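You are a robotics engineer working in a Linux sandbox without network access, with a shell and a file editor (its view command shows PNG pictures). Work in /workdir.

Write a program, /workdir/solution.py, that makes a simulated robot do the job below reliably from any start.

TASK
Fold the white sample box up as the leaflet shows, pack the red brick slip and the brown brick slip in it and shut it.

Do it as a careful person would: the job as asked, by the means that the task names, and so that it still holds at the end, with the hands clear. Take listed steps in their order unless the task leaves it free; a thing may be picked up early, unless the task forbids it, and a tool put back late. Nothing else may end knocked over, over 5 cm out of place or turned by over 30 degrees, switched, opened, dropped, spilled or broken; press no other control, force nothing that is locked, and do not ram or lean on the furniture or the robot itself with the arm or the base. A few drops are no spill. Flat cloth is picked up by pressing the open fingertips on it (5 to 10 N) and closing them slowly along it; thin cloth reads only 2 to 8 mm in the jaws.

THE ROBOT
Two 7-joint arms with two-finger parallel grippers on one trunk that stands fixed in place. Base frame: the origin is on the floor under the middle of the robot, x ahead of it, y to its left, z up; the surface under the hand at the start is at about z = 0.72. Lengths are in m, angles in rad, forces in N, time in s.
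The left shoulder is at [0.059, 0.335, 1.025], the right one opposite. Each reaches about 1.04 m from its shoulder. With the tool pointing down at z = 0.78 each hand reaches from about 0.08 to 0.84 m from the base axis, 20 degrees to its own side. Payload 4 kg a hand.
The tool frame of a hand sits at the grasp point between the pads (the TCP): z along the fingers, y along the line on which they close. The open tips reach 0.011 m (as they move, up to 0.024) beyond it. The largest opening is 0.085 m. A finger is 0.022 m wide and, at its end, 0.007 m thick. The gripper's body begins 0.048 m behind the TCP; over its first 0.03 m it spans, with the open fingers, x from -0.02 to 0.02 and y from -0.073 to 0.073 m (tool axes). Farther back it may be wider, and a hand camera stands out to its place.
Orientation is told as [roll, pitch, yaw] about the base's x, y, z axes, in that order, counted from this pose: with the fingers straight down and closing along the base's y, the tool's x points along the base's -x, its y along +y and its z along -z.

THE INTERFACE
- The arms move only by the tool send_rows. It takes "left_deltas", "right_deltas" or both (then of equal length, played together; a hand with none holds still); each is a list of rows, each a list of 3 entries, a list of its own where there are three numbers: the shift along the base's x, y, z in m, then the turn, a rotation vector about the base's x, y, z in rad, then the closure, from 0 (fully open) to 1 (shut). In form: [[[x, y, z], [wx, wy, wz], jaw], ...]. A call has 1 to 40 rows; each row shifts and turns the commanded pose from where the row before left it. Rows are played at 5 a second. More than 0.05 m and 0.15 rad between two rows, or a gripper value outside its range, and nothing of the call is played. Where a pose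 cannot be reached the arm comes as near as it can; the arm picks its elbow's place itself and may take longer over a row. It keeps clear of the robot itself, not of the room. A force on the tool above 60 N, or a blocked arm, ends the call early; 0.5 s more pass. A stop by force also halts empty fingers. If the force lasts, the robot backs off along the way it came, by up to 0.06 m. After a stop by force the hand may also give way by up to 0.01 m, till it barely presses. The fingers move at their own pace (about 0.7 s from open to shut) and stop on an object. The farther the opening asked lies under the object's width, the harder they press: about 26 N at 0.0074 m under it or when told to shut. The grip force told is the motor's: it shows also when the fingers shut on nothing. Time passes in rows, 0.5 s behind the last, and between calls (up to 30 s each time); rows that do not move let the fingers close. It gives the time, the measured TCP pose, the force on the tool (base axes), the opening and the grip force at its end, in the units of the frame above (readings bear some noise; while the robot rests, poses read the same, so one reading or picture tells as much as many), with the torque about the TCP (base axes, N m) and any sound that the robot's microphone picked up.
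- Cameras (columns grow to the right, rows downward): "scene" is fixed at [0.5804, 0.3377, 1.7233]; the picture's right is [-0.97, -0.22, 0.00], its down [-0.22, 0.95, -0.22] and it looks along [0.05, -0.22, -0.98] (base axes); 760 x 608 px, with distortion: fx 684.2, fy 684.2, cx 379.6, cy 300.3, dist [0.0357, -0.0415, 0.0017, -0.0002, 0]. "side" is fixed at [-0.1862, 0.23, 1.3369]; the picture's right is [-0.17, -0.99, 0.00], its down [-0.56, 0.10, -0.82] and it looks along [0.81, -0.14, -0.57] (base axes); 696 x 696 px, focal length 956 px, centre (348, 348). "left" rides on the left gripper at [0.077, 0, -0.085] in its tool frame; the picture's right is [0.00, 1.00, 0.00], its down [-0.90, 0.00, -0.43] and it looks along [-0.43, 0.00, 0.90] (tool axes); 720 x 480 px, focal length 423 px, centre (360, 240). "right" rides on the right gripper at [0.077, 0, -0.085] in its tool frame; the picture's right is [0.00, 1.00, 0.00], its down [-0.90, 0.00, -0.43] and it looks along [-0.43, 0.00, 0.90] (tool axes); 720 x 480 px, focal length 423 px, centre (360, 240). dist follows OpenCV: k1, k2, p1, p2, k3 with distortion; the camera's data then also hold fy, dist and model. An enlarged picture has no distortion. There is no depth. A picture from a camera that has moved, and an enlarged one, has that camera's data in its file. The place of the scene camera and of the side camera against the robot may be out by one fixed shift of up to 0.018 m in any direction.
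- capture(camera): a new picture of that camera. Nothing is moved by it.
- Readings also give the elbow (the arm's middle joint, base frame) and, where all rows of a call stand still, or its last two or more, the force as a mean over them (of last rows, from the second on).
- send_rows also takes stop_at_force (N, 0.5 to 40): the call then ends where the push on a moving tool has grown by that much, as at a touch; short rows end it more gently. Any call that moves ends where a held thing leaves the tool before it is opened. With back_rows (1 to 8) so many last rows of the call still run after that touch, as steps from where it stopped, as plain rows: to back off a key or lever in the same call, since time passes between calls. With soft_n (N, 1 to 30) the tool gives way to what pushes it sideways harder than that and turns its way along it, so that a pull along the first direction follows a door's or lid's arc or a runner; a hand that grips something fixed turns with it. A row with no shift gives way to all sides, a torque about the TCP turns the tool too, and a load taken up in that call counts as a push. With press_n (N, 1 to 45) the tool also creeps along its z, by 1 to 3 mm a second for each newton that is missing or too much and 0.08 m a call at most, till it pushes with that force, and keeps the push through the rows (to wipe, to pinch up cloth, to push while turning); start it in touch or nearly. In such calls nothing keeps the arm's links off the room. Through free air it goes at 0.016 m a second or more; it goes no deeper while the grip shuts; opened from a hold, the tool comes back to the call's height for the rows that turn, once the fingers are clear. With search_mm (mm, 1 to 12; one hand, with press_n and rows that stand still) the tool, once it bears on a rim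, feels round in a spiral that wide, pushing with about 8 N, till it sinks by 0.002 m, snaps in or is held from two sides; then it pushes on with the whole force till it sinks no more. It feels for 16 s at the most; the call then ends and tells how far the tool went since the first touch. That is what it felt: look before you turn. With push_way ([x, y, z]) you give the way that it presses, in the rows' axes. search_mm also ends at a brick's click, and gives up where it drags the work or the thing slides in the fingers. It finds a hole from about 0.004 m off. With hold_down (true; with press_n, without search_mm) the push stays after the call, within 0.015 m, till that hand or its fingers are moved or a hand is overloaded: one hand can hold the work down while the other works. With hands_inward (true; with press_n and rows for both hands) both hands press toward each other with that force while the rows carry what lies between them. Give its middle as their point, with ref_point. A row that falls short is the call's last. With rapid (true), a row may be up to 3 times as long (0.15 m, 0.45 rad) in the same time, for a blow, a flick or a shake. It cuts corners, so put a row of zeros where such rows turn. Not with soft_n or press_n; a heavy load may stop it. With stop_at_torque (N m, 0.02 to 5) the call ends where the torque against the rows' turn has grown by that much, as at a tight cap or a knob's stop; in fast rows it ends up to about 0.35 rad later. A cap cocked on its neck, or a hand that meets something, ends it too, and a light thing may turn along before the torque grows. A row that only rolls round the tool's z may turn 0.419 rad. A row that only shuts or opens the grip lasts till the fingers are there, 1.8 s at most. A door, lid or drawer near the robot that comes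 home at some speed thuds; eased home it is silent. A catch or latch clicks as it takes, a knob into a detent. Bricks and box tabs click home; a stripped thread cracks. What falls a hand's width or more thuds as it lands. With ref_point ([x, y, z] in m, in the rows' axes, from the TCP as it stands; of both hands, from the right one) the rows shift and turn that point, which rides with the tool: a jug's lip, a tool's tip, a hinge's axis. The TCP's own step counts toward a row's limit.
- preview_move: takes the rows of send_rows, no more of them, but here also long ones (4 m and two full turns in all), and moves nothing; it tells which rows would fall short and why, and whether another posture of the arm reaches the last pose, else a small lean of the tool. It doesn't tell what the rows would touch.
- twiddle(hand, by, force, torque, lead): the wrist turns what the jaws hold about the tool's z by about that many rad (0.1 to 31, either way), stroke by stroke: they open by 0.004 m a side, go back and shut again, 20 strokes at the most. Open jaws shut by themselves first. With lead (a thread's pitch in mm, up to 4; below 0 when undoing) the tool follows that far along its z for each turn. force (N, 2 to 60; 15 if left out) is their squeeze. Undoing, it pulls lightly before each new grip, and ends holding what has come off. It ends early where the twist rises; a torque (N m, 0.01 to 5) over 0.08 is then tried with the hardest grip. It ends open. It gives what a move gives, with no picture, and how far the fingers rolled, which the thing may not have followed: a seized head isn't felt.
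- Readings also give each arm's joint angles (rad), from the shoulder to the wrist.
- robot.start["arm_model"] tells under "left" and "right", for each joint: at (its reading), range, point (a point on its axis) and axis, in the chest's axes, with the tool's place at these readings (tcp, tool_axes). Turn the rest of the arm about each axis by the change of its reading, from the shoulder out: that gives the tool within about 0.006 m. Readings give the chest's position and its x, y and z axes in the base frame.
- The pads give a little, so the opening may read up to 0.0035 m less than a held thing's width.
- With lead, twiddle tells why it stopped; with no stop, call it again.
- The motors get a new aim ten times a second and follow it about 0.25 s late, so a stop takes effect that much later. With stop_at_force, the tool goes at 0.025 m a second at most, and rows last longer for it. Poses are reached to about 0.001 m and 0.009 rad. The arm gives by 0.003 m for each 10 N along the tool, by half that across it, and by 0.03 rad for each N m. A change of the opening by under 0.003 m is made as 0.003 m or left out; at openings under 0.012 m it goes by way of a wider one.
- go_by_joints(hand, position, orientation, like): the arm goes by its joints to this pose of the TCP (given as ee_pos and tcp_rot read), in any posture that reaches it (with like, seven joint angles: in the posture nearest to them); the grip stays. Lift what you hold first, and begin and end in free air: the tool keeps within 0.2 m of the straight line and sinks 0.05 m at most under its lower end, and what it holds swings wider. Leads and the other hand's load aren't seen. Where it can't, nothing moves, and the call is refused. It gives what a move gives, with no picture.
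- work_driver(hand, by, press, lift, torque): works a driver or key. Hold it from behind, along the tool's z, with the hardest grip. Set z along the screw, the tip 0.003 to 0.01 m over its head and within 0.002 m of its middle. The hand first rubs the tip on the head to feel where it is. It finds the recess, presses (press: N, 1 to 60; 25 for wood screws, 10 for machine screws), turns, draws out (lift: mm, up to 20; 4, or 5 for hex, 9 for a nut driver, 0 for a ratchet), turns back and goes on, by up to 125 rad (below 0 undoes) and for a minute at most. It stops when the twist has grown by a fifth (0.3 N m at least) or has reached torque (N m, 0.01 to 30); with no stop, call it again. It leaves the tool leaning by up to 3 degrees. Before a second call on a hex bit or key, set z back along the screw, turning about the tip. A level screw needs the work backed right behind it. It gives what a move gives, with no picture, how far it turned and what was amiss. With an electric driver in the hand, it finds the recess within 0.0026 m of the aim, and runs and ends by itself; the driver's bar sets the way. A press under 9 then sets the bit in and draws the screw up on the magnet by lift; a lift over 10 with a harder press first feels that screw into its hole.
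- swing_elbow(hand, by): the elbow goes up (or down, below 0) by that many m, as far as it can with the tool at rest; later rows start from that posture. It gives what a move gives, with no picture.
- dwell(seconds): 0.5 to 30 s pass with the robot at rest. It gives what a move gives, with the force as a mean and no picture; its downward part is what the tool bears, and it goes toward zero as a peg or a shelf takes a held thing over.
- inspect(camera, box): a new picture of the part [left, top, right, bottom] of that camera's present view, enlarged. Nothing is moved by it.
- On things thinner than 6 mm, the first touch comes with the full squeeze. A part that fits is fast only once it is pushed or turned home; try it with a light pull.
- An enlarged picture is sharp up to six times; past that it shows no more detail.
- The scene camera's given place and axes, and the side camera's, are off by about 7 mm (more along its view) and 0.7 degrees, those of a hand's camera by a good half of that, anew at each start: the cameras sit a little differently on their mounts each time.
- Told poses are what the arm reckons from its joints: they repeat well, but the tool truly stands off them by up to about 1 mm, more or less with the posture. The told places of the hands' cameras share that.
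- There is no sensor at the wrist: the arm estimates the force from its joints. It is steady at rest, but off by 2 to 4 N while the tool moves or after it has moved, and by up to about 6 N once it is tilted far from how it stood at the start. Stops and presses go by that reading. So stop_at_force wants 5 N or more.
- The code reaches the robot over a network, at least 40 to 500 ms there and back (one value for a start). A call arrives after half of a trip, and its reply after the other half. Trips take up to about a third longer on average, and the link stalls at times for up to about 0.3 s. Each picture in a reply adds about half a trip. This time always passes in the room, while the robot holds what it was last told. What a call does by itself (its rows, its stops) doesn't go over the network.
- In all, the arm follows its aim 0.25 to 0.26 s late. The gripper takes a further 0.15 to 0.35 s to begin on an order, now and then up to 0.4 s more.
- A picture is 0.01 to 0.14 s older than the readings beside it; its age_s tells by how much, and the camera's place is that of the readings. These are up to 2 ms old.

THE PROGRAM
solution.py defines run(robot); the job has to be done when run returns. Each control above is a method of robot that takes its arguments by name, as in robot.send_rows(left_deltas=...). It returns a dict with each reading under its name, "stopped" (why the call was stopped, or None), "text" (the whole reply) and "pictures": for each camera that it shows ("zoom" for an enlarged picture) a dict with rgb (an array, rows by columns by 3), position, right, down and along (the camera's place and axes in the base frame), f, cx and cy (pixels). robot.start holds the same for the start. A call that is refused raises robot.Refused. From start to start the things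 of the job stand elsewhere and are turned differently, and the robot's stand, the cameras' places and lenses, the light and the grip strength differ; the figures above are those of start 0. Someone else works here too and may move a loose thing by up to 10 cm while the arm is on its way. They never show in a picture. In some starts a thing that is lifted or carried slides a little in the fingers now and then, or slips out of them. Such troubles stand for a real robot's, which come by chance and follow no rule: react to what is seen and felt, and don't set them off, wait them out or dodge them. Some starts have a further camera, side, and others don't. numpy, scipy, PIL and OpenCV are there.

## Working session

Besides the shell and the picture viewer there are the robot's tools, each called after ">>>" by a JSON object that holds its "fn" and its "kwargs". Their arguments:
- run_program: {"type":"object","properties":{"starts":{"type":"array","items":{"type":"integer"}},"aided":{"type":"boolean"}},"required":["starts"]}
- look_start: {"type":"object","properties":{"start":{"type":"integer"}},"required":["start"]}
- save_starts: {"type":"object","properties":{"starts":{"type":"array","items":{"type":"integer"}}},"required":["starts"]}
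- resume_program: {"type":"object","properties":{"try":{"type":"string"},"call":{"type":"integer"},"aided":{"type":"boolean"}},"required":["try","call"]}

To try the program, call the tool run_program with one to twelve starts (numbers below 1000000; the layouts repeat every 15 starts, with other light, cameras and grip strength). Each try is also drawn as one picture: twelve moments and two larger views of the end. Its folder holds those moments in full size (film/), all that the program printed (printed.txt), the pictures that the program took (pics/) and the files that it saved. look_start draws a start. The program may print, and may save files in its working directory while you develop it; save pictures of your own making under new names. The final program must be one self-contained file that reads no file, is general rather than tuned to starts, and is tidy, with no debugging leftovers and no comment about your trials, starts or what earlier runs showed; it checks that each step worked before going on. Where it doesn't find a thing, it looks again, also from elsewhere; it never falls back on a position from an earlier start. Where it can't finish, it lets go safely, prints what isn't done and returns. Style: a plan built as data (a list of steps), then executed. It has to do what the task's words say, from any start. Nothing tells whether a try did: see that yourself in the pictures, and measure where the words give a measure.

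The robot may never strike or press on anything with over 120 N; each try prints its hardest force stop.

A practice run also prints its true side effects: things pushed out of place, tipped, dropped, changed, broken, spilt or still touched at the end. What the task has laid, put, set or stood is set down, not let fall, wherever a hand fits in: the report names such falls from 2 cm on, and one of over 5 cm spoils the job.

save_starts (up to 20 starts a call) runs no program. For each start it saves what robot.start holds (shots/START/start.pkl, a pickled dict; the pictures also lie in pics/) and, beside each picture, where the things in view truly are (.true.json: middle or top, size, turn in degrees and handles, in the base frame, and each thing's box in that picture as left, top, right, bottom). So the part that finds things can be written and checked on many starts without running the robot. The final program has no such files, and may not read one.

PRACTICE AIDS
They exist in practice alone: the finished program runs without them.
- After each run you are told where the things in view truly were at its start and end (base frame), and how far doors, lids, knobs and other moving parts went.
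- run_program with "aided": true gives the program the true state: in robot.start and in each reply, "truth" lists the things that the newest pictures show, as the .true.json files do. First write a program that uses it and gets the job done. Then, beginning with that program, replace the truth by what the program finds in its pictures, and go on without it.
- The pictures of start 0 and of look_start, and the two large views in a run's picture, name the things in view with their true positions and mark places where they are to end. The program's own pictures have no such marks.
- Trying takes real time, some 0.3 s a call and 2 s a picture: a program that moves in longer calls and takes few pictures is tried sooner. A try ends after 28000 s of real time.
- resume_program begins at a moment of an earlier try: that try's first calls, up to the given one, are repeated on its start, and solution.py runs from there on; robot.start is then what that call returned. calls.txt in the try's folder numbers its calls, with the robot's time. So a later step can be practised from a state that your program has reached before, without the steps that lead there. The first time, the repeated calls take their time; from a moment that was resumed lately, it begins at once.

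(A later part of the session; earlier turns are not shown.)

```bash
cd /workdir; cat dev/eyes.py; cut -c1-200 runs/080_start601/log.txt | head -40; cat runs/080_start601/printed.txt | head
```

```text
# ---------------------------------------------------------------- getting about

HOVER = 12.0
CLEAR = 80.0
ROOM = 20.0
MOST_OFFSET = 31.0
RIGHTMOST = -450.0
NOTHING = np.zeros((0, 3))
WAITING = {"left": [(480, 580, 1020), (450, 440, 920), (370, 420, 880)],
           "right": [(490, -290, 1010), (390, -310, 900), (400, -340, 820)]}


def lowest(pose):
    return -tip_corners(pose)[:, 2].min()


class Mover:
    """Chooses postures and ways for the hands among the things that are known."""

    def __init__(self, robot):
        self.arms = Arms(robot)
        self.box, self.table, self.slips = None, None, {}
        self.tried, self.chosen = [], None

    def room_from_things(self, balls):
        room = balls[..., 1] - RIGHTMOST
        if self.table and self.table.leaflet:
            room = np.minimum(room, self.table.leaflet.distance(balls))
        return (room - RADII).min(-1)

    def rate(self, hand, poses, edges=NOTHING, skip=0):
        """Cost of each row of poses for a hand (infinite where it can't be), and the balls that it fills."""
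        balls, ease = posture(hand, poses)
        raised = poses + np.outer(poses[..., 2] < TABLE + 70, np.r_[80 * UP, 0, 0, 0, 0]).reshape(poses.shape)
        ease = np.minimum(ease, posture(hand, raised)[1] + 4).min(1)
        room = np.minimum(self.room_from_things(balls).min(1), room_from(edges, balls, skip).min(1) + 4)
        turning = abs(poses[:, 0, 5] - self.arms.aim[hand][5])
        cost = turning / 200 - np.minimum(ease, 15) / 10 - np.minimum(room, 20) / 10
        for tried_by, yaw in self.tried:
            cost += 1.2 * (tried_by == hand) * (abs(poses[:, 0, 5] - yaw) < 45)
        return np.where((ease > 0) & (room > 5), cost, np.inf), balls

    def choose(self, work, shapes=()):
        """Chooses the hand, and the row of poses, for work that takes one hand."""
        edges = np.vstack([shape.standing() for shape in shapes] + [NOTHING])
        costs = [self.rate(hand, work, edges, 8)[0] + np.linalg.norm(work[..., 3:5], axis=-1).mean(1) / 6
                 + abs(np.diff(work[..., 5])).sum(1) / 200 for hand in HANDS]
        if not np.isfinite(costs).any():
            raise Failed("no hand can get there")
        hand, row = np.unravel_index(np.argmin(costs), np.shape(costs))
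        self.chosen = HANDS[hand], work[row, 0, 5]
        return HANDS[hand], work[row]

    def share(self, work, spots, shapes, lean=(0, 0, 0), holds=None, hands=HANDS):
        """Chooses which hand works and which holds, and how each leans.

        work: rows of poses, any one of which would do the work; spots: where the other hand may press.
        """
        edges = np.vstack([shape.standing() for shape in shapes] + [NOTHING])
        if holds is None:
            holds = stances(leans_around((0, 12, 22, 32, 42)), np.arange(0, 360, 30))
            holds = holds[abs((holds[:, 3:5] * heading(holds[:, 5] + 90)[:, :2]).sum(1)) < 17]
            holds[:, 2] = [lowest(pose) for pose in holds]
        spots = np.reshape(spots, (len(spots), -1, 3))
        holds = np.vstack([holds.reshape(len(holds), -1, 7) + np.pad(spot, ((0, 0), (0, 4))) for spot in spots])
        best = (np.inf,)
        for hand in hands:
            work_cost, work_balls = self.rate(hand, work, edges, 8)
            work_cost += np.linalg.norm(work[:, 0, 3:5] - lean[:2], axis=1) / 10
            hold_cost, hold_balls = self.rate(other(hand), holds, edges)
            hold_cost += (holds[:, 0, 3:5] ** 2).sum(1) / 700
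            usable = np.argsort(hold_cost)[:min(np.isfinite(hold_cost).sum(), 600)]
            for rank, i in enumerate(np.argsort(work_cost)):
                if not len(usable) or work_cost[i] + hold_cost[usable[0]] - 4 >= best[0] or rank > 30 and best[1:]:
                    break
                room = room_between(hold_balls[usable], work_balls[i]).min(1)
                apart = (work_balls[i, 0, :, 1] - hold_balls[usable, 0, :, 1]) * side_of(hand)
                crossed = np.maximum(100 - apart[:, WRIST_BALL], 0) + np.maximum(-apart[:, 0], 0)
                tight = np.maximum(30 - room, 0) ** 2 / 50
                cost = work_cost[i] + hold_cost[usable] - np.minimum(room, 36) / 9 + tight + crossed / 40
                cost[(room < 12) | (apart[:, WRIST_BALL] < 0)] = np.inf
                if cost.min() < best[0]:
                    best = cost.min(), hand, work[i], holds[usable[cost.argmin()]]
        if len(best) == 1:
            raise Failed("the hands find no room")
        self.chosen = best[1], best[2][0, 5]
        return best[1:]

    def room_along(self, ways, start):
        """The least room that the hands have on their ways, from each other and from things."""
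        poses = self.arms.samples(start, ways, 25.0)
        balls, room = {}, 999.0
        for hand in HANDS:
            balls[hand], ease = posture(hand, poses[hand])
            room = min(room, self.room_from_things(balls[hand]).min() + 10, 3 * (ease.min() - min(ease[0], 0)) + 45)
        return min(room, room_between(*balls.values()).min()), len(poses["left"])

    def travel(self, goals, level=None):
        """Takes one hand or both up, over and down to their goals by the shortest way that is free."""
        level = level or max(TABLE + CLEAR, self.box.edges()[:, 2].max() + 30)
        self.arms.raise_elbows(goals)
        self.arms.settle(*goals)
        now = {hand: self.arms.pose(hand) for hand in HANDS}
        random = np.random.default_rng(0)

        def raised(poses):
            lift = max(level - min(poses[hand][2] for hand in goals), 0)
            return {**now, **{h: shifted(poses[h], UP * np.clip(level + 70 - poses[h][2], 0, lift)) for h in goals}}

        first, last, end = raised(now), raised(goals), {**now, **goals}

        def via(hand, share, swerve):
            pose = first[hand] + (last[hand] - first[hand]) * share
            pose[3:5] *= random.choice([0.0, 1.0])
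            return shifted(pose, swerve)

        def detours():
            yield []
            for hand in goals:
                yield [{**first, hand: last[hand]}]
            for count in range(400):
                size, stops = min(60 + 2 * count, 260), 1 + count % 3
                swerves = {h: size * random.random() * random.uniform((-1, 0, 0), (0.3, 1, 0.7)) * (1, side_of(h), 1)
                           for h in HANDS}
                shares = {h: np.sort(np.clip(random.uniform(-0.5, 1.5, stops), 0, 1)) for h in goals}
                yield [{**now, **{h: via(h, shares[h][i], swerves[h]) for h in goals}} for i in range(stops)]

        def room_at(poses):
            return self.room_along({hand: [poses[hand]] for hand in HANDS}, poses)[0]

        best = (np.inf, -1.0, None)
        wanted = min([ROOM] + [room_at(poses) - 2 for poses in (now, first, last, end)])
        for count, stages in enumerate(detours()):
            ways = {h: [stage[h] for stage in [first] + stages + [last, end]] for h in HANDS}
            room, rows = self.room_along(ways, now)
            best = min(best, (rows + 4 * max(wanted - room, 0), room, ways), key=lambda option: option[0])
            if best[1] >= wanted and not 2 < count < 60:
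                break
        _, room, ways = best
        if room < min(0, room_at(now) - 2):
            raise Failed("the hands find no free way")
        self.arms.move({hand: ways[hand] for hand in goals}, step=48)
        self.arms.raise_elbows(goals)

    def upright(self, hand, point):
        """The pose at a point that asks the least turning of an idle hand."""
        line = point - SHOULDERS[hand]
        ahead = np.degrees(np.arctan2(line[1], line[0]))
        return np.r_[point, 0, 0, np.clip(self.arms.aim[hand][5], ahead - 130, ahead + 130), 0]

    def aside(self, hand, way):
        """Where a hand waits while the other goes along a way."""
        poses = np.array([self.upright(hand, vec(*place)) for place in WAITING[hand]])[:, None]
        cost, balls = self.rate(hand, poses)
        room = room_between(balls, posture(other(hand), np.reshape(way, (-1, 7)))[0]).min(1)
        return poses[np.argmin(cost - np.minimum(room, 80) / 10), 0]

    def unwind(self):
        """Brings an arm whose shoulder or wrist has turned over back into its usual posture."""
        for hand in HANDS:
            joints = np.degrees(self.arms.reply[hand + "_joint angles"])
            if min(joints[1], joints[5]) < 0 or abs(joints[2]) > 75:
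                self.travel({h: self.upright(h, vec(520, 80 + 300 * side_of(h), 1070)) for h in HANDS})
                self.arms.straighten(hand)


# ---------------------------------------------------------------- keeping track of things

class Watcher(Mover):
    """Finds the things, and keeps what is known of them up to date."""

    def __init__(self, robot):
        super().__init__(robot)
        self.cameras = {name: Camera((0.4, 4) if name in HANDS else (0.7, 14)) for name in robot.start["pictures"]}
        self.views, self.doubtful = [], set()

    def view(self, name):
        picture = self.arms.robot.capture(camera=name)["pictures"][name]
        view = View(self.cameras[name], picture, self.arms.balls(name))
        if view.camera.hues is None:
            guess_hues(view)
        return view

    def wide_views(self):
        """Views of the whole table, one after the other for as long as more are asked for."""
        for name in ("scene", "side", "scene"):
            if name in self.cameras:
                self.travel({hand: self.upright(hand, vec(*WAITING[hand][0])) for hand in HANDS}, 1010)
                yield self.view(name)
        self.travel({hand: vec(560, 40 + 130 * side_of(hand), 1030, 0, 0, 0, 0) for hand in HANDS}, 1010)
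        yield from map(self.view, HANDS)

    def overlook(self, points, height=210.0, turned=False):
        """Views of these points from both hands, side by side above them."""
        goals, (x, y, _) = {}, points.mean(0)
        height = max(TABLE + height, self.box.edges()[:, 2].max() + 50)
        for hand in HANDS:
            side, now = side_of(hand), self.arms.aim[hand][5]
            yaws = [yaw for yaw in range(-180, 181, 30)
                    if side * heading(yaw)[1] > -0.6 and not (turned and abs(wrap(yaw - now)) < 130)]
            poses = vec(*[(x + ahead, y + 125 * side, height + more, 0, 0, yaw, 0)
                          for ahead in range(-270, 121, 30) for more in (0, 90) for yaw in yaws])
            cost = self.rate(hand, poses[:, None])[0] + (poses[:, 2] - height) / 20 - 8 * in_sight(poses, points)
            if not np.isfinite(cost).any():
                raise Failed("the hands cannot get above the box")
            goals[hand] = poses[cost.argmin()]
        self.travel(goals)
        return [self.view(hand) for hand in HANDS]

    def survey(self):
        """Finds the flat box, the table and the slips, and learns from far and near views how the cameras sit."""
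        for camera in self.cameras.values():
            camera.error = np.zeros(6)
        for wide in self.wide_views():
            score, rough = find_box(wide, Box(vec(550, 50, TABLE), 0), 350, range(-180, 180, 6))
            if score > 0.3:
                break
        else:
            raise Failed("the flat box is nowhere to be seen")
        learn_hues(wide, rough)
        self.box, self.table = rough, Table(wide, rough)
        border = np.vstack([rough.outline(name) for name in PANELS if name not in ("floor", "lid")])
        views = self.overlook(border, 235)
        _, box = max((find_box(view, rough, 130, range(-30, 31, 6)) for view in views), key=lambda found: found[0])
        for view in views:
            learn_hues(view, box)
        wide.camera.error[3:] += wide.mount[0] @ (box.origin - rough.origin)
        views += self.overlook(border, 190, turned=True)
        box, *_ = fit(views + [wide], faces, box, (14, 8), {view.camera: None for view in views + [wide]})
        views += self.overlook(border, 60)
        box, good, bad = fit(views + [wide], faces, box, (12, 6, 4, 3), {view.camera: None for view in views + [wide]})
        if good < 2.5 * bad or np.linalg.norm(wide.camera.error[3:]) > 55:
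            raise Failed("the views of the box do not agree")
        self.box, self.table = box, Table(wide, box)
        for colour in SLIPS:
            self.spot_slip(colour, [wide], vec(500, 0), 380)

    def spot_slip(self, colour, views, near, reach, roll=0):
        """Looks for a slip around a point; tells whether it was seen."""
        slip = Slip(np.r_[near[:2], TABLE], 0, {"roll": roll})
        score, slip = max((find_slip(view, colour, slip, reach) for view in views), key=lambda found: found[0])
        if score > 0.5:
            on_card = self.box.plain(self.box.local(slip.origin)[:2])
            self.slips[colour] = Slip(slip.origin + UP * CARD * on_card, slip.yaw)
        return score > 0.5

    def seek_slip(self, colour):
        """Looks all over the table for a slip whose place is not known."""
        for roll in (0, 90):
            sightings = (self.spot_slip(colour, [view], vec(500, 0), 380, roll) for view in self.wide_views())
            if colour in self.slips or any(sightings):
                return
            self.doubtful.add(colour)
        raise Failed(f"the {colour} slip is nowhere to be seen")

    def look(self, way):
        """Measures where the box lies, how far the panels of a way have been folded, and where the slips lie."""
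        self.unwind()
        wide_views = self.wide_views()
        for last in (False, False, True):
            shapes = stages(self.box, way)
            points = [shape.outline(name) for shape in (shapes[0], shapes[-1]) for name in way or ["floor"]]
            views = self.overlook(np.vstack(points + [self.box.edges()[::8]]))
            box, good, bad = locate(views, self.box, way)
            in_place = np.linalg.norm(box.origin - self.box.origin) < 6
            if good > max((0.9 if in_place else 1.6) * bad, 40) or last:
                break
            wide = next(wide_views)
            score, rough = max((find_box(wide, shape, 170, range(-48, 49, 6)) for shape in shapes),
                               key=lambda found: found[0])
            self.box = rough if score > 0.25 else self.box
        if good < max(0.7 * bad, 40):
            raise Failed("the box is nowhere to be seen")
        self.box, self.views = box, views
        for colour in SLIPS:
            self.spot_slip(colour, views, self.slips.get(colour, self.box).origin, 130)

    def has_moved(self, views):
        """Tells whether these views show the box elsewhere than it was seen, and goes by them if so."""
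        box, good, bad = locate(views, self.box, {})
        moved = good > max(bad, 40) and np.linalg.norm(box.origin - self.box.origin) > 12
        self.box = box if moved else self.box
        return moved

    def approach(self, goals, way=None):
        """Takes the hands to their goals, and makes sure on the way that the things still lie where they were seen."""
        arms = self.arms
        lift = UP * max(TABLE + 95 - min(pose[2] for pose in goals.values()), 0)
        self.travel({hand: shifted(goals[hand], lift) if hand in goals else self.aside(hand, way) for hand in HANDS})
        if self.has_moved([self.view(hand) for hand in goals]):
            raise Failed("the box no longer lies where it was seen")
        idle = {hand: arms.force(hand) for hand in goals}
        arms.move({hand: [pose] for hand, pose in goals.items()})
        if any((arms.force(hand) - idle[hand])[2] > 6.5 for hand in goals):
            self.doubtful.update(name for name, slip in self.slips.items()
                                 if any(np.linalg.norm(pose[:2] - slip.origin[:2]) < 150 for pose in goals.values()))
            raise Failed("something lies under the fingers")
== find the things (call 0)
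  [1] left hand out of reach, approached as far as the arm can: row 1
  [2] right hand out of reach, approached as far as the arm can: row 1
 #5 t=15 travel:1012 l[-114,82,236] F[0,1,-1] w0 r[84,-153,236] F[1,-1,0] w0 room 57 X=573 Y=22 A=-76
  [6] left hand out of reach, approached as far as the arm can: row 1
 #9 t=24 travel:1012 l[-107,112,191] F[1,1,-0] w0 r[127,22,189] F[-1,0,1] w0 room 98 
 #12 t=27 travel:1012 l[-136,-6,60] F[0,1,-0] w0 r[78,-183,60] F[0,0,1] w0 room 103 
!! find the things: the views of the box do not agree
 #15 t=29 let_go:1820 l[-135,-5,111] F[1,0,-1] w0 r[79,-183,110] F[-1,-1,-1] w0  
== find the things (call 15)
 #16 t=33 travel:1012 l[-570,33,299] F[1,0,0] w0 r[278,-167,290] F[-1,0,0] w0 room 57 
 #18 t=40 travel:1012 l[-112,82,236] F[0,0,0] w0 r[128,22,234] F[1,-1,0] w0 room 56 
 #21 t=47 travel:1012 l[-108,113,189] F[0,1,-1] w0 r[85,-153,190] F[0,0,0] w0 room 98 
 #24 t=50 travel:1012 l[-135,-7,60] F[0,0,-0] w0 r[92,-124,60] F[-1,-1,0] w0 room 106 
!! find the things: the views of the box do not agree
 #27 t=52 let_go:1820 l[-135,-6,110] F[0,1,-2] w0 r[93,-124,111] F[0,0,-1] w0  
== find the things (call 27)
 #28 t=56 travel:1012 l[-569,33,300] F[1,1,-1] w0 r[278,-167,290] F[-1,0,-1] w0 room 57 
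 #30 t=63 travel:1012 l[-114,82,235] F[0,0,0] w0 r[85,-154,234] F[2,0,-0] w0 room 57 
 #33 t=70 travel:1012 l[-108,110,191] F[1,0,0] w0 r[129,22,190] F[1,0,-1] w0 room 99 
 #36 t=73 travel:1012 l[-135,-6,60] F[0,1,-1] w0 r[78,-183,60] F[0,1,2] w0 room 105 
SURVEY t=73 box[573,22,-76] err[-0.3,-3.3] 0.3  red[-76,-214] e2 brown[48,-255] e2
  cams scene[-0.3,0.4,-0.3,18.8,-4.5,8.5] right[-0.2,-0.1,1.0,-2.4,1.3,-2.1] left[0.1,0.0,0.5,-3.5,-2.0,5.7] side[0.0,0.0,0.0,0.0,0.0,0.0]
== fold the left side up (call 38)
  share left [-140,0,2] [0,1,104] hold [25,0,10] [16,-28,-30] room 37
 #39 t=81 travel:1012 l[-139,1,96] F[0,1,-1] w0 r[25,1,105] F[-1,0,-0] w0 room 102 
  [40] left hand out of reach, approached as far as the arm can: row 1
 ~ locate has_moved good 127 bad 64 shift 1.5
 #43 t=84 approach:1163 l[-140,1,12] F[1,1,-0] w0 r[24,1,22] F[-1,0,2] w0  
 #44 t=86 take_hold:1211 l[-138,0,-0] F[-1,0,4] w0 r[25,-1,7] F[0,1,37] w0  
 #45 t=88 raise_flap:1252 l[-132,0,0] F[-19,1,2] w0 r[26,0,7] F[1,1,37] w0  
 #46 t=90 raise_flap:1255 l[-125,-1,22] F[-18,0,6] w0 r[26,0,7] F[2,1,37] w0  ls=34 Y=20
 #47 t=96 raise_flap:1265 l[-65,-1,12] F[-10,2,26] w0 r[25,0,7] F[2,1,37] w0  ls=161 lfe=-77 lbe=-77
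 #48 t=100 fold_flap:1281 l[-117,0,52] F[1,0,0] w0 r[25,0,7] F[2,0,37] w0  ls=83 lfe=-38 lbe=-38
 #49 t=102 release:1218 l[-116,1,52] F[1,0,0] w0 r[25,-1,19] F[-2,0,-0] w0  
 #50 t=105 travel:1012 l[-161,127,211] F[0,0,-0] w0 r[66,8,211] F[0,0,-2] w0 room 91 
 ~ locate look good 241 bad 87 shift 0.3
LOOK t=105 box[573,20,-76] err[-0.1,-3.5] 0.8 ls=83+0 lfe=-38+0 lbe=-38+5 red[-80,-212] e2 brown[43,-255] e2
== fold the right side up (call 52)
  share right [140,0,2] [-3,-2,-75] hold [-25,0,10] [0,32,120] room 33
find the things: the views of the box do not agree
find the things: the views of the box do not agree
shut the lid: a hand could not get there
left: []
```

```bash
cd /workdir; ls runs/080_start601/pics | head -40; cat dev/m.py; cat dev/see.py
```

```text
000_left.json
000_left.png
000_right.json
000_right.png
000_scene.json
000_scene.png
000_side.json
000_side.png
005_scene.json
005_scene.png
009_left.json
009_left.png
010_right.json
010_right.png
013_left.json
013_left.png
014_right.json
014_right.png
016_left.json
016_left.png
017_right.json
017_right.png
021_scene.json
021_scene.png
024_left.json
024_left.png
025_right.json
025_right.png
028_left.json
028_left.png
029_right.json
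029_right.png
031_left.json
031_left.png
032_right.json
032_right.png
036_scene.json
036_scene.png
039_left.json
039_left.png
import sys,cv2,numpy as np,glob
# montage: m.py run pattern cols width [indices]
d=sorted(glob.glob('runs/*'))[-1] if sys.argv[1]=='-' else glob.glob('runs/'+sys.argv[1]+'*')[0]
f=sorted(glob.glob(d+'/'+('' if '/' in sys.argv[2] else 'pics/')+sys.argv[2]+'.png')); cols=int(sys.argv[3]); w=int(sys.argv[4])
if len(sys.argv)>5: f=[f[i] for i in eval(sys.argv[5])] if ':' not in sys.argv[5] else eval('f['+sys.argv[5]+']')
ims=[]
for x in f:
    i=cv2.imread(x); i=cv2.resize(i,(w,int(w*i.shape[0]/i.shape[1])),interpolation=cv2.INTER_AREA); cv2.putText(i,x.split('/')[-1][:-4],(3,14),0,0.5,(0,255,0),1); ims.append(i)
h=max(i.shape[0] for i in ims); ims=[np.pad(i,((0,h-i.shape[0]),(0,0),(0,0))) for i in ims]
while len(ims)%cols: ims.append(ims[0]*0)
cv2.imwrite('v/a.png',np.vstack([np.hstack(ims[i:i+cols]) for i in range(0,len(ims),cols)])); print(d,len(f))


# ---------------------------------------------------------------- seeing

class Camera:
    """How far a camera is out on its mount (degrees and mm, in its axes), and how it shows card and table."""

    def __init__(self, doubt):
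        self.error, self.doubt, self.hues = np.zeros(6), np.repeat(doubt, 3), None


class View:
    def __init__(self, camera, picture, balls=()):
        self.camera = camera
        self.mount = np.array([picture[key] for key in ("right", "down", "along")]), 1000 * vec(*picture["position"])
        self.focal = vec(picture["f"], picture.get("fy", picture["f"]))
        self.centre = vec(picture["cx"], picture["cy"]) - 0.5
        self.dist = np.zeros(5) if picture.get("dist") is None else picture["dist"]
        light = np.log(cv2.GaussianBlur(np.float32(picture["rgb"][..., :3]), (0, 0), 0.8) + 4)
        self.hue, self.light = light[..., 0] - light[..., 2], light.mean(-1)
        self.hue[self.covered(np.reshape(balls, (-1, 4))) | (self.light < np.percentile(self.light, 90) - 2)] = np.nan

    def covered(self, balls):
        """The pixels behind these balls."""
        height, width = self.hue.shape
        pixels = np.stack(np.meshgrid(np.arange(1.5, width, 4), np.arange(1.5, height, 4)), -1)
        rays = unit(np.dstack([(pixels - self.centre) / self.focal, np.ones(pixels.shape[:2])])) @ self.axes
        lines = balls[:, :3] - self.eye
        spans = (lines ** 2).sum(1) - balls[:, 3] ** 2
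        mask = (rays @ lines[spans > 0].T > np.sqrt(spans[spans > 0])).any(-1)
        return cv2.resize(np.uint8(mask), (width, height), interpolation=cv2.INTER_NEAREST) > 0

    @property
    def axes(self):
        return turn(self.camera.error[:3], 1) @ self.mount[0]

    @property
    def eye(self):
        return self.mount[1] + self.camera.error[3:] @ self.mount[0]

    @property
    def tan(self):
        """For each pixel: 0 on card, 1 on the table, more on the slips, not a number where the robot is."""
        card, table = self.camera.hues
        return (self.hue - np.float32(card)) / np.float32(table - card)

    def project(self, points):
        seen = (points - self.eye) @ self.axes.T
        x, y = np.moveaxis(np.clip(seen[..., :2] / np.maximum(seen[..., 2:], 1), -50, 50), -1, 0)
        k1, k2, p1, p2, k3 = self.dist
        r = np.minimum(x * x + y * y, 1)
        gain = 1 + r * (k1 + r * (k2 + r * k3))
        bent = [x * gain + 2 * p1 * x * y + p2 * (r + 2 * x * x), y * gain + 2 * p2 * x * y + p1 * (r + 2 * y * y)]
        return self.centre + self.focal * np.stack(bent, -1)

    def shadow(self, points):
        """Where points seem to lie on the table; those nearly as high as the camera are taken to be lower."""
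        height = self.eye[2] - TABLE
        return self.eye + (points - self.eye) * height / np.maximum(self.eye[2] - points[..., 2:], height / 2.5)


def sample(image, pixels):
    return cv2.remap(image, np.float32(pixels), None, cv2.INTER_LINEAR, borderValue=np.nan)


class Grid:
    """Square cells on the table around a point."""

    def __init__(self, centre, reach, cell):
        self.cell, self.half = cell, int(reach / cell)
        self.corner = centre[:2] - self.half * cell
        x, y = np.meshgrid(*(self.corner[:, None] + cell * np.arange(2 * self.half + 1)))
        self.points = np.stack([x, y, np.full_like(x, TABLE)], -1)

    def index(self, points):
        return (points[..., :2] - self.corner) / self.cell

    def filled(self, solids):
        mask = np.zeros(self.points.shape[:2], np.uint8)
        for corners in solids:
            cv2.fillConvexPoly(mask, cv2.convexHull(np.int32(16 * self.index(corners))), 1, shift=4)
        return mask


def search(view, feature, thing, reach, yaws, cell, band=4):
    """Slides and turns a thing's silhouette to where a feature drops most from inside to outside of it."""
    size = max(np.linalg.norm(view.shadow(corners) - thing.origin, axis=1).max() for corners in thing.solids())
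    stencil = Grid(thing.origin, 1.15 * size + 3 * band * cell, cell)
    field = Grid(thing.origin, reach + 1.15 * size, cell)
    plan = feature(field.points)
    known, plan = np.float32(np.isfinite(plan)), np.float32(np.nan_to_num(plan))
    inner = slice(field.half - int(reach / cell), field.half + int(reach / cell) + 1)
    best = (-np.inf, thing)
    for yaw in yaws:
        mask = np.float32(stencil.filled([view.shadow(corners) for corners in thing.moved(0, 0, yaw).solids()]))
        rim, score = mask - cv2.GaussianBlur(mask, (0, 0), band), 0
        for side in (1, -1):
            kernel = np.maximum(side * rim, 0) / np.maximum(side * rim, 0).sum()
            total, weight = (cv2.filter2D(image, -1, kernel, borderType=cv2.BORDER_CONSTANT)[inner, inner]
                             for image in (plan, known))
            score = score + side * (total + 0.5 * (1 - weight))
        place = field.points[inner, inner].reshape(-1, 3)[score.argmax()]
        best = max(best, (score.max(), thing.moved(*(place - thing.origin)[:2], yaw)), key=lambda found: found[0])
    return best


def shows(eye, points, thing, slabs):
    """Whether each sight line first meets a plain face of a thing, and neither a cut edge nor nothing."""
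    nearest, met = np.full(len(points), np.inf), np.full((len(points), 2), 1e3)
    for rotation, shift, outline, thickness in slabs:
        start, way = (eye - shift) @ rotation, (points - eye) @ rotation
        normals, limits = bounds(tuple(outline), thickness)
        speed = normals @ way.T + 1e-9
        steps = (limits - normals @ start)[:, None] / speed
        enter, leave = np.where(speed < 0, steps, 0).max(0), np.where(speed > 0, steps, nearest).min(0)
        hit = enter < np.minimum(leave, nearest)
        nearest[hit], met[hit] = enter[hit], start[:2] + way[hit, :2] * enter[hit, None]
    return np.isfinite(nearest) & thing.plain(met)


class Outline:
    """The points of some slabs of a thing where a view should show its plain faces end."""

    def __init__(self, view, thing, which=None):
        self.view, slabs = view, thing.slabs()
        rims = [(i, *rim(tuple(slabs[i][2]), slabs[i][3])) for i in which or range(len(slabs))]
        self.slab = np.concatenate([[i] * len(flat) for i, flat, _ in rims])
        self.flat = np.vstack([flat for _, flat, _ in rims])
        along = np.vstack([tangents @ slabs[i][0].T for i, _, tangents in rims])
        points = self.points(slabs)
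        across = unit(np.cross(along, view.eye - points))
        probes = points + vec(-2.2, -1.3, -0.2, 0.2, 1.3, 2.2)[:, None, None] * across
        plain = shows(view.eye, probes.reshape(-1, 3), thing, slabs).reshape(6, -1)
        way = 1 * (plain[:3].all(0) & ~plain[3:5].any(0)) - (plain[3:].all(0) & ~plain[1:3].any(0))
        self.pixels, self.away = view.project(points), across * way[:, None]
        self.tangent = view.project(points + along) - self.pixels
        self.normal = unit(self.tangent[:, ::-1] * (1, -1))
        self.normal *= np.sign((self.normal * (view.project(points + self.away) - self.pixels)).sum(1, keepdims=True))
        self.size = np.linalg.norm(points - view.eye, axis=1) / view.focal[0]
        self.keep((way != 0) & np.isfinite(sample(view.hue, self.pixels[None])[0]))

    def keep(self, which):
        for name in ("slab", "flat", "pixels", "away", "tangent", "normal", "size"):
            setattr(self, name, getattr(self, name)[which])

    def points(self, slabs):
        rotations, shifts = (np.array([slab[i] for slab in slabs])[self.slab] for i in (0, 1))
        return (rotations @ self.flat[..., None])[..., 0] + shifts

    def find(self, feature, reach):
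        """For each point: how sharply a feature drops near it (below 0: bare table), and how many pixels outward."""
        if not len(self.flat):
            return np.zeros((2, 0))
        span = max(int(reach / np.median(self.size)), 2)
        steps = np.arange(-span - 3, span + 4)
        lines = self.pixels[:, None] + self.normal[:, None] * steps[:, None]
        profile = np.mean([sample(feature, lines + side * self.tangent[:, None])
                           for side in np.linspace(-2.5, 2.5, 5)], 0)
        drop = np.nan_to_num(profile[:, :-4] + profile[:, 1:-3] - profile[:, 3:-1] - profile[:, 4:]) / 2
        drop = np.maximum(drop, 0) * (1 - 0.4 * abs(steps[2:-2]) / span)
        peak = 1 + drop[:, 1:-1].argmax(1)
        before, top, after = (drop[np.arange(len(drop)), peak + i] for i in (-1, 0, 1))
        offset = steps[peak + 2] + np.clip((after - before) / np.maximum(2 * (2 * top - before - after), 1e-6), -1, 1)
        return np.where(profile.max(1) < -0.6, -0.5, top), offset

    def misses(self, slabs):
        return ((self.view.project(self.points(slabs)) - self.pixels) * self.normal).sum(1) * self.size


def fit(views, feature, thing, reaches, cameras=(), loose=(), which=None):
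    """Moves a thing, bends its loose panels and corrects the cameras till its outline lies on the edges in the views.

    Gives the thing, and how many points of its outline in view lie on an edge and how many don't.
    """
    features, loose = [feature(view) for view in views], list(loose)
    values = np.concatenate([np.zeros(3 + len(loose))] + [camera.error for camera in cameras])
    doubts = np.concatenate([[50] * 3, [4] * len(loose)] + [2 * camera.doubt for camera in cameras])

    def varied(values):
        for camera, error in zip(cameras, values[3 + len(loose):].reshape(-1, 6)):
            camera.error = error.copy()
        moved = thing.moved(*values[:3])
        return moved.folded({name: thing.angles[name] + by for name, by in zip(loose, values[3:])}) if loose else moved

    def misses(values):
        slabs = varied(values).slabs()
        return np.concatenate([outline.misses(slabs) for outline in outlines])

    for reach in reaches:
        outlines = [Outline(view, varied(values), which) for view in views]
        count = sum(len(outline.flat) for outline in outlines)
        for outline, image in zip(outlines, features):
            drop, offset = outline.find(image, reach)
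            outline.pixels += outline.normal * offset[:, None]
            outline.keep(drop > 0.27)
        values = least_squares(lambda v: np.r_[misses(v), v / doubts], values,
                               loss="cauchy", f_scale=max(reach / 5, 0.6), max_nfev=12).x
    good = (abs(misses(values)) < 2).sum()
    return varied(values), good, count - good


def fold_to_fit(views, box, way):
    """Finds how far the panels of a way have come along it, and how far each is off it; in doubt nothing changes."""
    features = [faces(view) for view in views]

    def likeness(shape):
        drops = [Outline(view, shape).find(image, 3)[0] for view, image in zip(views, features)]
        return (np.minimum(np.concatenate(drops), 0.7) - 0.2).sum()

    keys = np.array(list(way.values()), float).T
    steps = [a + (b - a) * share for a, b in zip(keys, keys[1:])
             for share in np.linspace(0, 1, int(abs(b - a).sum() / 4) + 1)]
    best = max((box.folded(dict(zip(way, angles))) for angles in steps), key=likeness)
    for name in list(way) * 2 * (len(way) > 1):
        bends = [np.clip(best.angles[name] + by, min(way[name]), max(way[name]))
                 for by in sorted(range(-30, 31, 3), key=abs)]
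        best = max((best.folded({name: bend}) for bend in bends), key=likeness)
    return best if likeness(best) > likeness(box) + 5 * (len(box.family(way)) - 1) else box


def faces(view):
    return -np.clip(view.tan, 0, 1.25)


def cardness(view):
    return np.clip(1 - view.tan, 0, 1)


def on_table(view, image):
    return lambda points: sample(image, view.project(points))


def guess_hues(view):
    """Of the two most common hues before the robot, card has the cooler and the table the warmer."""
    hues = on_table(view, view.hue)(Grid(vec(550, 50), 350, 5).points)
    hues = hues[np.isfinite(hues)]
    pair = np.percentile(hues, (10, 85))
    for _ in range(8):
        pair = [np.median(hues[hues < np.mean(pair)]), np.median(hues[hues >= np.mean(pair)])]
    view.camera.hues = pair


def learn_hues(view, box):
    """Takes the hue of card from within the box's outline, and that of the table from around it."""
    outline = Outline(view, box)
    card, table = (sample(view.hue, view.project(outline.points(box.slabs()) + step * outline.away)[None])
                   for step in (-14, 14))
    card = np.nanmedian(card)
    view.camera.hues = card, np.median(table[table > (card + np.nanpercentile(table, 70)) / 2])


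def find_box(view, box, reach, yaws):
    """Card differs from the table in hue, and from the floor beyond the table in brightness."""
    wood = view.light[view.tan > 0.6]
    bright = np.clip((view.light - (np.median(wood) if len(wood) else 0)) / 0.35, 0, 1)
    feature = on_table(view, cardness(view) * np.float32(0.4 + 0.6 * bright))
    _, box = search(view, feature, box, reach, yaws, 5)
    return search(view, feature, box, 12, range(-4, 5), 2.5)


def slipness(view, colour):
    tan = view.tan
    return np.clip((tan - 1.7) / 0.5, 0, 1) if colour == "red" else np.clip((tan - 0.95) / 0.36, 0, 1.5) * (tan < 2)


def find_slip(view, colour, slip, reach):
    feature = on_table(view, slipness(view, colour))
    _, slip = search(view, feature, slip, reach, range(-180 if any(slip.angles.values()) else 0, 180, 10), 4, 2)
    return search(view, feature, slip, 9, range(-8, 9, 2), 1.5)


def find_tilted_slip(views, colour, near):
    """Tries a slip flat, leaning and on its edge, and gives the one that suits all views best."""
    fits = []
    for (pitch, roll), view in itertools.product(((0, 0), (28, 0), (50, 0), (0, 25), (0, 60), (0, 90)), views):
        score, slip = find_slip(view, colour, Slip(near, 0, {"pitch": pitch, "roll": roll}), 70)
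        if score > 0.3:
            loose = slip.angles if pitch or roll else ()
            slip, good, bad = fit(views, lambda view: slipness(view, colour), slip, (10, 6, 4), loose=loose)
            fits.append((good / (good + bad + 10) + 0.08 * (pitch == roll == 0), slip))
    if not fits:
        raise Failed(f"the {colour} slip is not where it seemed to be")
    return max(fits, key=lambda found: found[0])[1]


def lid_lies_level(views, box):
    """Whether two views, laid onto the place of the shut lid, show the same print there, and not the slips."""
    flat = np.stack(np.meshgrid(np.arange(-66, 67, 1.5), np.arange(128, 238, 1.5)), -1)
    points = box.folded({"back wall": 90, "lid": 90}).on("lid", flat, -CARD / 2)
    tans = np.array([sample(view.tan, view.project(points)) for view in views])
    seen = np.isfinite(tans).all(0)
    if seen.mean() < 0.4 or (tans > 0.8).mean((1, 2)).max() > 0.35:
        return False
    plans = [sample(view.light, view.project(points)) for view in views]
    plans = [np.where(seen, plan, np.median(plan[seen])) for plan in plans]
    first, second = ((plan - cv2.GaussianBlur(plan, (0, 0), 8)) * seen for plan in plans)
    return cv2.matchTemplate(first, second[6:-6, 6:-6], cv2.TM_CCOEFF_NORMED).max() > 0.66


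class Table:
    """What a view from above tells of the table around the flat box."""

    def __init__(self, view, box):
        self.grid = grid = Grid(vec(600, 50), 600, 3)
        tan = on_table(view, view.tan)(grid.points)
        wood = cv2.morphologyEx(np.uint8(tan > 0.62), cv2.MORPH_OPEN, np.ones((3, 3)))
        card = cv2.dilate(grid.filled(box.solids()), np.ones((5, 5)))
        _, parts = cv2.connectedComponents(wood | card)
        wood &= parts == np.median(parts[card > 0])
        top = cv2.fillConvexPoly(0 * wood, cv2.convexHull(cv2.findNonZero(wood)), 1)
        self.inside = cv2.distanceTransform(top, cv2.DIST_L2, 5) * grid.cell
        self.other = top & ~wood & ~card & np.isfinite(tan)
        self.clear = cv2.distanceTransform(1 - (self.other & (self.inside > 9)), cv2.DIST_L2, 5) * grid.cell
        self.plan = np.where((self.inside > 6) & (card == 0), np.clip(1 - tan, 0, 1), np.nan).astype(np.float32)
        self.leaflet = self.find_leaflet(view, box)

    def read(self, image, points, beyond=0.0):
        cells = np.float32(self.grid.index(points)).reshape(len(points), -1, 2)
        return cv2.remap(image, cells, None, cv2.INTER_LINEAR, borderValue=beyond).reshape(points.shape[:-1])

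    def find_leaflet(self, view, box):
        _, parts, sizes, _ = cv2.connectedComponentsWithStats(cv2.erode(self.other, np.ones((9, 9))))
        if len(sizes) < 2 or sizes[1:, 4].max() * self.grid.cell ** 2 < 8000:
            return None
        paper = self.grid.points[parts == 1 + sizes[1:, 4].argmax()]
        nearest = paper[np.argsort(np.linalg.norm(paper - box.origin, axis=1))[:len(paper) // 3]].mean(0)
        away = nearest - box.origin
        leaflet = Leaflet(nearest, np.degrees(np.arctan2(away[1], away[0])) - 90)
        paleness = functools.partial(self.read, self.plan, beyond=np.nan)
        for reach, yaws, cell in ((200, range(-64, 65, 8), 10), (60, range(-12, 13, 3), 6), (24, range(-3, 4), 4)):
            _, leaflet = search(view, paleness, leaflet, reach, yaws, cell, 3)
        return leaflet


def stages(box, way):
    return [box.folded(dict(zip(way, angles))) for angles in zip(*way.values())] or [box]


def measure(views, box, way):
    """Fits the panels of a way, and the sides and ears for as long as the front does not lock them."""
    box = fold_to_fit(views, box, way) if way else box
    free = [name for name in PANELS if name.endswith(("side", "ear")) and box.angles["front wall"] < 80]
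    loose = [name for name in PANELS if name in [*way, *free] and abs(box.angles[name]) > 3]
    return fit(views, faces, box, (5, 3, 3), loose=loose)


def locate(views, box, way):
    """Places the box by the panels not worked on, and measures it; searches around where that goes badly."""
    rest = [i for i in range(len(PANELS)) if i not in box.family(way)]
    places = [fit(views, faces, box, (12, 6, 3), which=rest)[0]]
    fits = [measure(views, places[0], way)]
    for shape, view in itertools.product(stages(box, way), views):
        if any(good > max(2 * bad, 40) for _, good, bad in fits):
            break
        place = fit(views, faces, find_box(view, shape, 120, range(-30, 31, 6))[1], (12, 6, 3), which=rest)[0]
        if all(np.linalg.norm(place.origin - known.origin) > 3 for known in places):
            places.append(place)
            fits.append(measure(views, place, way))
    return max(fits, key=lambda found: found[1] - found[2] / 3 + 15 * (found is fits[0]))
```

```bash
cd /workdir; grep -n -A28 "== shut the lid" runs/080_start601/log.txt | cut -c1-220; cat dev/dbg.py dev/truth.py
```

```text
254:== shut the lid (call 248)
255-  share left [30,258,16] [0,3,19] hold [-45,-72,46] [-31,7,195] room 34
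256- #249 t=532 travel:1012 l[29,273,94] F[1,2,-0] w0 r[-46,-72,136] F[0,-1,2] w0 room 45 
257-  [250] right hand out of reach, approached as far as the arm can: row 1
258- ~ locate has_moved good 167 bad 27 shift 1.0
259- #253 t=535 approach:1163 l[29,273,16] F[1,0,-0] w0 r[-45,-72,57] F[1,-1,-0] w0  
260- #254 t=536 take_hold:1211 l[30,273,16] F[0,0,-0] w0 r[-45,-71,43] F[0,-3,16] w0  
261- #256 t=546 shut_lid:1786 l[29,26,67] F[0,5,8] w0 r[-45,-73,43] F[1,-4,16] w0  rbe=90 bw=90 lid=67 lf=63
262-  [257] right hand out of reach, approached as far as the arm can: row 5 (row 5: the arm would meet the other arm; short by 0.002 m and 0.087 rad)
263- #257 t=548 shut_lid:1789 l[30,28,67] F[0,6,10] w0 r[-45,-76,42] F[0,-7,14] w0  bw=88 lf=76
264-!! shut the lid: a hand could not get there
265- #258 t=550 let_go:1820 l[29,23,104] F[1,1,-1] w0 r[-43,-75,105] F[1,1,-1] w0  bw=83 lid=53 lf=65 X=374 Y=-29 A=-73
266-  [259] left hand out of reach, approached as far as the arm can: row 1
267- #260 t=555 travel:1012 l[-118,118,210] F[0,1,-1] w0 r[89,-46,210] F[0,-2,-1] w0 room 38 rbe=85 lid=34
268- ~ locate look good 195 bad 60 shift 4.3
269-LOOK t=555 box[374,-29,-73] err[-0.0,-0.9] 0.8 wt=89-15 iw=90+7 bw=83-37 lid=34+2 red[-36,11] e1 brown[30,7] e3
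270:== shut the lid (call 262)
271-  share right [30,128,133] [5,-11,18] hold [-45,-72,45] [-29,-1,-164] room 48
272- #264 t=568 travel:1012 l[-44,-72,95] F[1,0,-1] w0 r[30,143,171] F[-2,0,-1] w0 room 22 
273- ~ locate has_moved good 126 bad 63 shift 1.9
274- #267 t=572 approach:1163 l[-44,-72,57] F[3,1,-0] w0 r[30,142,132] F[-2,-1,0] w0  bw=46
275- #268 t=573 take_hold:1211 l[-45,-70,42] F[3,-2,16] w0 r[31,143,133] F[-2,-1,-0] w0  
276- #269 t=577 shut_lid:1786 l[-45,-72,42] F[3,-3,16] w0 r[30,26,66] F[-2,2,8] w0  rbe=89 bw=88 lid=69 lf=61
277- #270 t=579 shut_lid:1789 l[-45,-75,41] F[-1,-2,16] w0 r[30,25,65] F[-1,2,7] w0  lf=92
278- #271 t=580 shut_lid:1790 l[-45,-75,41] F[-1,-2,16] w0 r[30,16,52] F[-1,3,6] w0  bw=91 lid=81 lf=101
279- #272 t=583 shut_lid:1801 l[-44,-145,102] F[1,1,-1] w0 r[30,13,50] F[-2,1,3] w0  lbe=90 lid=83 lf=95
280- #273 t=585 shut_lid:1803 l[-44,-145,102] F[1,1,-1] w0 r[30,-16,40] F[-1,1,2] w0  lid=92 lf=89
281- #274 t=586 shut_lid:1804 l[-44,-145,102] F[1,1,-1] w0 r[30,-16,48] F[0,0,-1] w0  bw=87 lf=86
282- #275 t=587 shut_lid:1805 l[-44,-145,102] F[1,1,-1] w0 r[30,-15,108] F[0,-1,-1] w0  
283-  [276] left hand out of reach, approached as far as the arm can: row 1
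284- #277 t=591 travel:1012 l[-138,45,210] F[0,1,-1] w0 r[137,84,211] F[-1,-1,0] w0 room 79 
285- ~ locate look good 155 bad 87 shift 4.4
286-LOOK t=591 box[374,-29,-73] err[-0.7,-3.2] 0.9 rbe=89-5 wt=89-15 iw=90+7 bw=87-7 lid=93-3 lf=86+4 red[-35,13] e1 brown[31,10] e3
287-!! left: []

import pickle, sys
class Spy:
    """dev only: logs every reply, keeps the truth"""
    def __init__(s, robot):
        s.r = robot; s.start = robot.start; s.T = {}; s.Refused = robot.Refused; s.n = 0; s.note(robot.start)
    def note(s, r):
        for t in r.get('truth') or []: s.T[t['name'].replace('white sample box ', '')] = t
    def __getattr__(s, name):
        def call(**kw):
            r = getattr(s.r, name)(**kw); s.note(r); s.n += 1
            if name == 'send_rows' and not OFF: open('joints.txt', 'a').write(' '.join('%.4f' % v for h in HANDS for k in ('_ee_pos', '_tcp_rot', '_joint angles', '_elbow') for v in r[h + k]) + '\n')
            ex = [l for l in r['text'].split('\n') if l and not l.startswith(('left_', 'right_', 'time_s', 'chest', 'stops so far', 'left joints', 'right joints'))]
            if ex and name not in ('capture', 'inspect') and not OFF: log('  [%d]' % s.n, ' | '.join(ex)[:220])
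            return r
        return call
OFF = False
def log(*a):
    if OFF: print(*a)
    else: print(*a, file=open('log.txt', 'a'))
def r0(a): return '[' + ','.join('%.0f' % v for v in a).replace('-0,', '0,') + ']'
def r1(a): return '[' + ','.join('%.1f' % v for v in a) + ']'
def short(k): return ''.join(w[0] for w in k.split()) if k != 'lid' else 'lid'

ARM = None
class Dev(Job):
    seen = {}; way = None; shots = None; TRUE = True; verbose = False
    def __init__(s, robot):
        s.robot = robot = Spy(robot); s.data = []
        Job.__init__(s, robot)
        move = s.arms.move
        def logged(ways, *a, **k):
            try: return move(ways, *a, **k)
            finally:
                f = sys._getframe(1); A = s.arms
                if s.box and not OFF and f.f_code.co_name != 'move':
                    B = turn(UP, s.box.yaw)
                    log(' #%d t=%.0f %s:%d' % (s.robot.n, A.reply['time_s'], f.f_code.co_name, f.f_lineno), *['%s%s F%s w%.0f' % (h[0], r0(s.box.local(A.pose(h)[:3])), r0(A.force(h) @ B), A.width(h)) for h in HANDS], 'room %.0f' % f.f_locals['room'] if f.f_code.co_name == 'travel' else '', s.changes())
        s.arms.move = logged
    last = {}
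    def changes(s):
        if 'white sample box' not in s.robot.T: return ''
        t = s.true_box(); now = {**{short(k): v for k, v in t.angles.items() if k in s.robot.T}, 'X': t.origin[0], 'Y': t.origin[1], 'A': t.yaw}
        ch = {k: v for k, v in now.items() if abs(v - s.last.get(k, 0)) > 1.9}; s.last = {**s.last, **ch}
        return ' '.join('%s=%.0f' % kv for kv in ch.items())
    def true_box(s):
        b = s.robot.T['white sample box']
        return Box(vec(1000 * b['centre'][0], 1000 * b['centre'][1], TABLE), b['yaw'], {**(s.box.angles if s.box else {}), **{k: t['now'] for k, t in s.robot.T.items() if k in PANELS}})
    def report(s, tag):
        if 'white sample box' not in s.robot.T: 
            ch = ' '.join('%s=%d' % (short(k), v) for k, v in s.box.angles.items() if abs(v - s.seen.get(k, 0)) > 3); s.seen = dict(s.box.angles)
            return log('%s t=%.0f box%s' % (tag, s.arms.reply['time_s'], r0([*s.box.origin[:2], s.box.yaw])), ch, *['%s%s' % (c, r0([*s.box.local(v.origin)[:2], wrap(v.yaw - s.box.yaw)])) for c, v in s.slips.items()])
        t = s.true_box(); now = {k: round(v) for k, v in t.angles.items()}
        ch = ' '.join('%s=%d%+d' % (short(k), v, round(s.box.angles[k] - v)) for k, v in now.items() if abs(v - s.seen.get(k, 0)) > 2 or abs(s.box.angles[k] - v) > 6); s.seen = {k: v if abs(v - s.seen.get(k, 0)) > 2 else s.seen.get(k, 0) for k, v in now.items()}
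        sl = ['%s%s e%.0f' % (c, r0(s.box.local(v.origin)[:2]), np.linalg.norm(v.origin[:2] - 1000 * vec(*s.robot.T[c + ' brick slip']['centre'][:2]))) for c, v in s.slips.items() if c + ' brick slip' in s.robot.T]
        log('%s t=%.0f box%s err%s %.1f' % (tag, s.arms.reply['time_s'], r0([*t.origin[:2], t.yaw]), r1(t.local(s.box.origin)[:2]), wrap(s.box.yaw - t.yaw)), ch, *sl)
    def view(s, name):
        v = Job.view(s, name)
        if not OFF:
            t = s.true_box() if 'white sample box' in s.robot.T else None
            s.data.append(dict(call=s.robot.n, cam=name, by=[sys._getframe(i).f_code.co_name for i in (1, 2, 3, 4)], balls=s.arms.balls(name), errors={k: (c.error.copy(), c.hues) for k, c in s.cameras.items()},
                               belief=s.box and (s.box.origin.copy(), s.box.yaw, dict(s.box.angles)), truth=t and (t.origin, t.yaw, t.angles), way=s.way,
                               slips={c: s.robot.T.get(c + ' brick slip') for c in SLIPS}))
            pickle.dump(s.data, open('data.pkl', 'wb'))
        return v
    def share(s, *a, **k):
        h, w, hold = Job.share(s, *a, **k)
        log('  share', h, r0(s.box.local(w[0, :3])), r0(w[0, 3:6]), 'hold', r0(s.box.local(hold[0, :3])), r0(hold[0, 3:6]), 'room %.0f' % room_between(posture(h, w)[0], posture(other(h), hold)[0]).min())
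        return h, w, hold
    def choose(s, *a, **k):
        h, w = Job.choose(s, *a, **k); log('  choose', sys._getframe(1).f_code.co_name, h, r0(w[0, :6]), r0(w[-1, :6])); return h, w
_locate = locate
def locate(views, box, way):
    r = _locate(views, box, way); f = sys._getframe(1)
    if not OFF: log(' ~ locate', f.f_code.co_name, 'good %d bad %d shift %.1f' % (r[1], r[2], np.linalg.norm(r[0].origin - box.origin)))
    return r
_look, _survey, _attempt = Watcher.look, Watcher.survey, attempt
def look(s, way): s.way = way; _look(s, way); s.report('LOOK')
def survey(s):
    _survey(s); s.report('SURVEY'); log('  cams', *[k + r1(c.error) for k, c in s.cameras.items()])
    if not OFF: pickle.dump(dict(errors={k: (c.error, c.hues) for k, c in s.cameras.items()}, table={k: (v if k not in ('grid', 'leaflet') else vars(v)) for k, v in vars(s.table).items()}), open('survey.pkl', 'wb'))
def attempt(job, words, action, *a):
    if words != 'look at the box': log('== %s (call %d)' % (words, job.robot.n))
    def traced(*a):
        try: action(*a)
        except Failed: raise
        except Exception:
            import traceback; print('UNEXPECTED', traceback.format_exc()); raise
    return _attempt(job, words, traced, *a)
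def execute_steps(job, plan): return list(itertools.dropwhile(lambda step: carry_out(job, step), plan))
def execute(job, plan): return execute_steps(job, plan) if any(attempt(job, "find the things", Job.survey) for _ in range(TRIES)) else plan
Job.look, Job.survey = look, survey
_print = print
def print(*a, **k):
    if not k and not OFF: _print('!!', *a, file=open('log.txt', 'a'))
    _print(*a, **k)
_tilted = find_tilted_slip
def find_tilted_slip(views, colour, near):
    s = _tilted(views, colour, near); J = sys._getframe(1).f_locals['self']; t = J.robot.T.get(colour + ' brick slip')
    log('  tilted', colour, r0(J.box.local(s.slabs()[0][1])), r0([wrap(s.yaw - J.box.yaw), *s.angles.values()]), t and 'true %s yaw %.0f tilt %s' % (r0(J.box.local(1000 * vec(*t['centre']))), wrap(t['yaw'] - J.box.yaw), t['tilt'])); return s
```

```bash
cd /workdir; python3 dev/m.py 080_start601 '0[0-1]*' 4 480 "4:12"; cat dev/e2.py; ls dev/sv* dev/su* 2>/dev/null; cat dev/rp.py dev/reg.py
```

```text
runs/080_start601 7
def run(robot):
    J = Dev(robot); print('left:', [s[0] for s in execute(J, PLAN)][:1])
import sys,glob,json,pickle,re; sys.path.insert(0,'/workdir')
import numpy as np,cv2,solution as S
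def pic(f):
    j=json.load(open(f[:-4]+'.json')); j['rgb']=cv2.imread(f)[...,::-1]; return j
def load(run):
    """entries of data.pkl with their views"""
    d=glob.glob('/workdir/runs/'+run+'*')[0]; data=pickle.load(open(d+'/data.pkl','rb'))
    files=[f for f in sorted(glob.glob(d+'/pics/*.png')) if not f.split('/')[-1].startswith('000_')]
    files=files[len(files)-len(data):]
    for e,f in zip(data,files):
        assert f.endswith(e['cam']+'.png'),(f,e['cam']); e['file']=f
    return data
def view(e):
    c=S.Camera((.4,4)); c.error,c.hues=e['errors'][e['cam']]; return S.View(c,pic(e['file']),e['balls'])
def draw(v,f,things,feature=None):
    im=cv2.imread(f); im=cv2.resize(im,None,fx=1.5,fy=1.5)
    for t,col in zip(things,((0,255,0),(0,0,255),(255,0,0))):
        for p in S.Outline(v,t).pixels: cv2.circle(im,tuple(np.int32(p*1.5+.75)),2,col,-1)
    return im
# regression of locate() on recorded looks: reg.py runs...
import sys,time,glob; sys.path.insert(0,'/workdir/dev')
from rp import *
S.OFF=True
for run in sys.argv[1:]:
    d=load(run); out=[]; mv=[]; t0=time.time()
    for i,e in enumerate(d[:-1]):
        if e['by'][:2]==['overlook','look'] and e['cam']=='left' and e['truth']:
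            vs=[view(x) for x in d[i:i+2]]; b=S.Box(*e['belief']); way=e['way']; way=S.LID_WAY if 'lid' in way else way
            m,good,bad=S._locate(vs,b,way); o,y,T=d[i+1]['truth']; s='%.0f:%d/%d'%(np.linalg.norm(m.origin-o),good,bad)
            if 'lid' in way: s+='(%.0f+%.0f/%.0f+%.0f)'%(m.angles['back wall'],m.angles['lid'],T['back wall'],T['lid'])
            elif 'wall top' in way: s+='(fw%+.0f)'%(m.angles['front wall']-T['front wall'])
            elif way: k=list(way)[0]; s+='(%+.0f)'%(m.angles[k]-T[k])
            out.append(s)
        if e['by'][0]=='has_moved' and d[i-1]['by'][0]!='has_moved' and e['truth']:
            vs=[view(x) for x in d[i:i+2] if x['by'][0]=='has_moved']; b=S.Box(*e['belief']); m,good,bad=S._locate(vs,b,{})
            if np.linalg.norm(m.origin-b.origin)>5 or good<1.2*bad: mv.append('%.0f:%d/%d'%(np.linalg.norm(m.origin-b.origin),good,bad))
    print(run[-3:],'%.0fs'%(time.time()-t0),*out,'\n   moved',*mv,flush=True)
```

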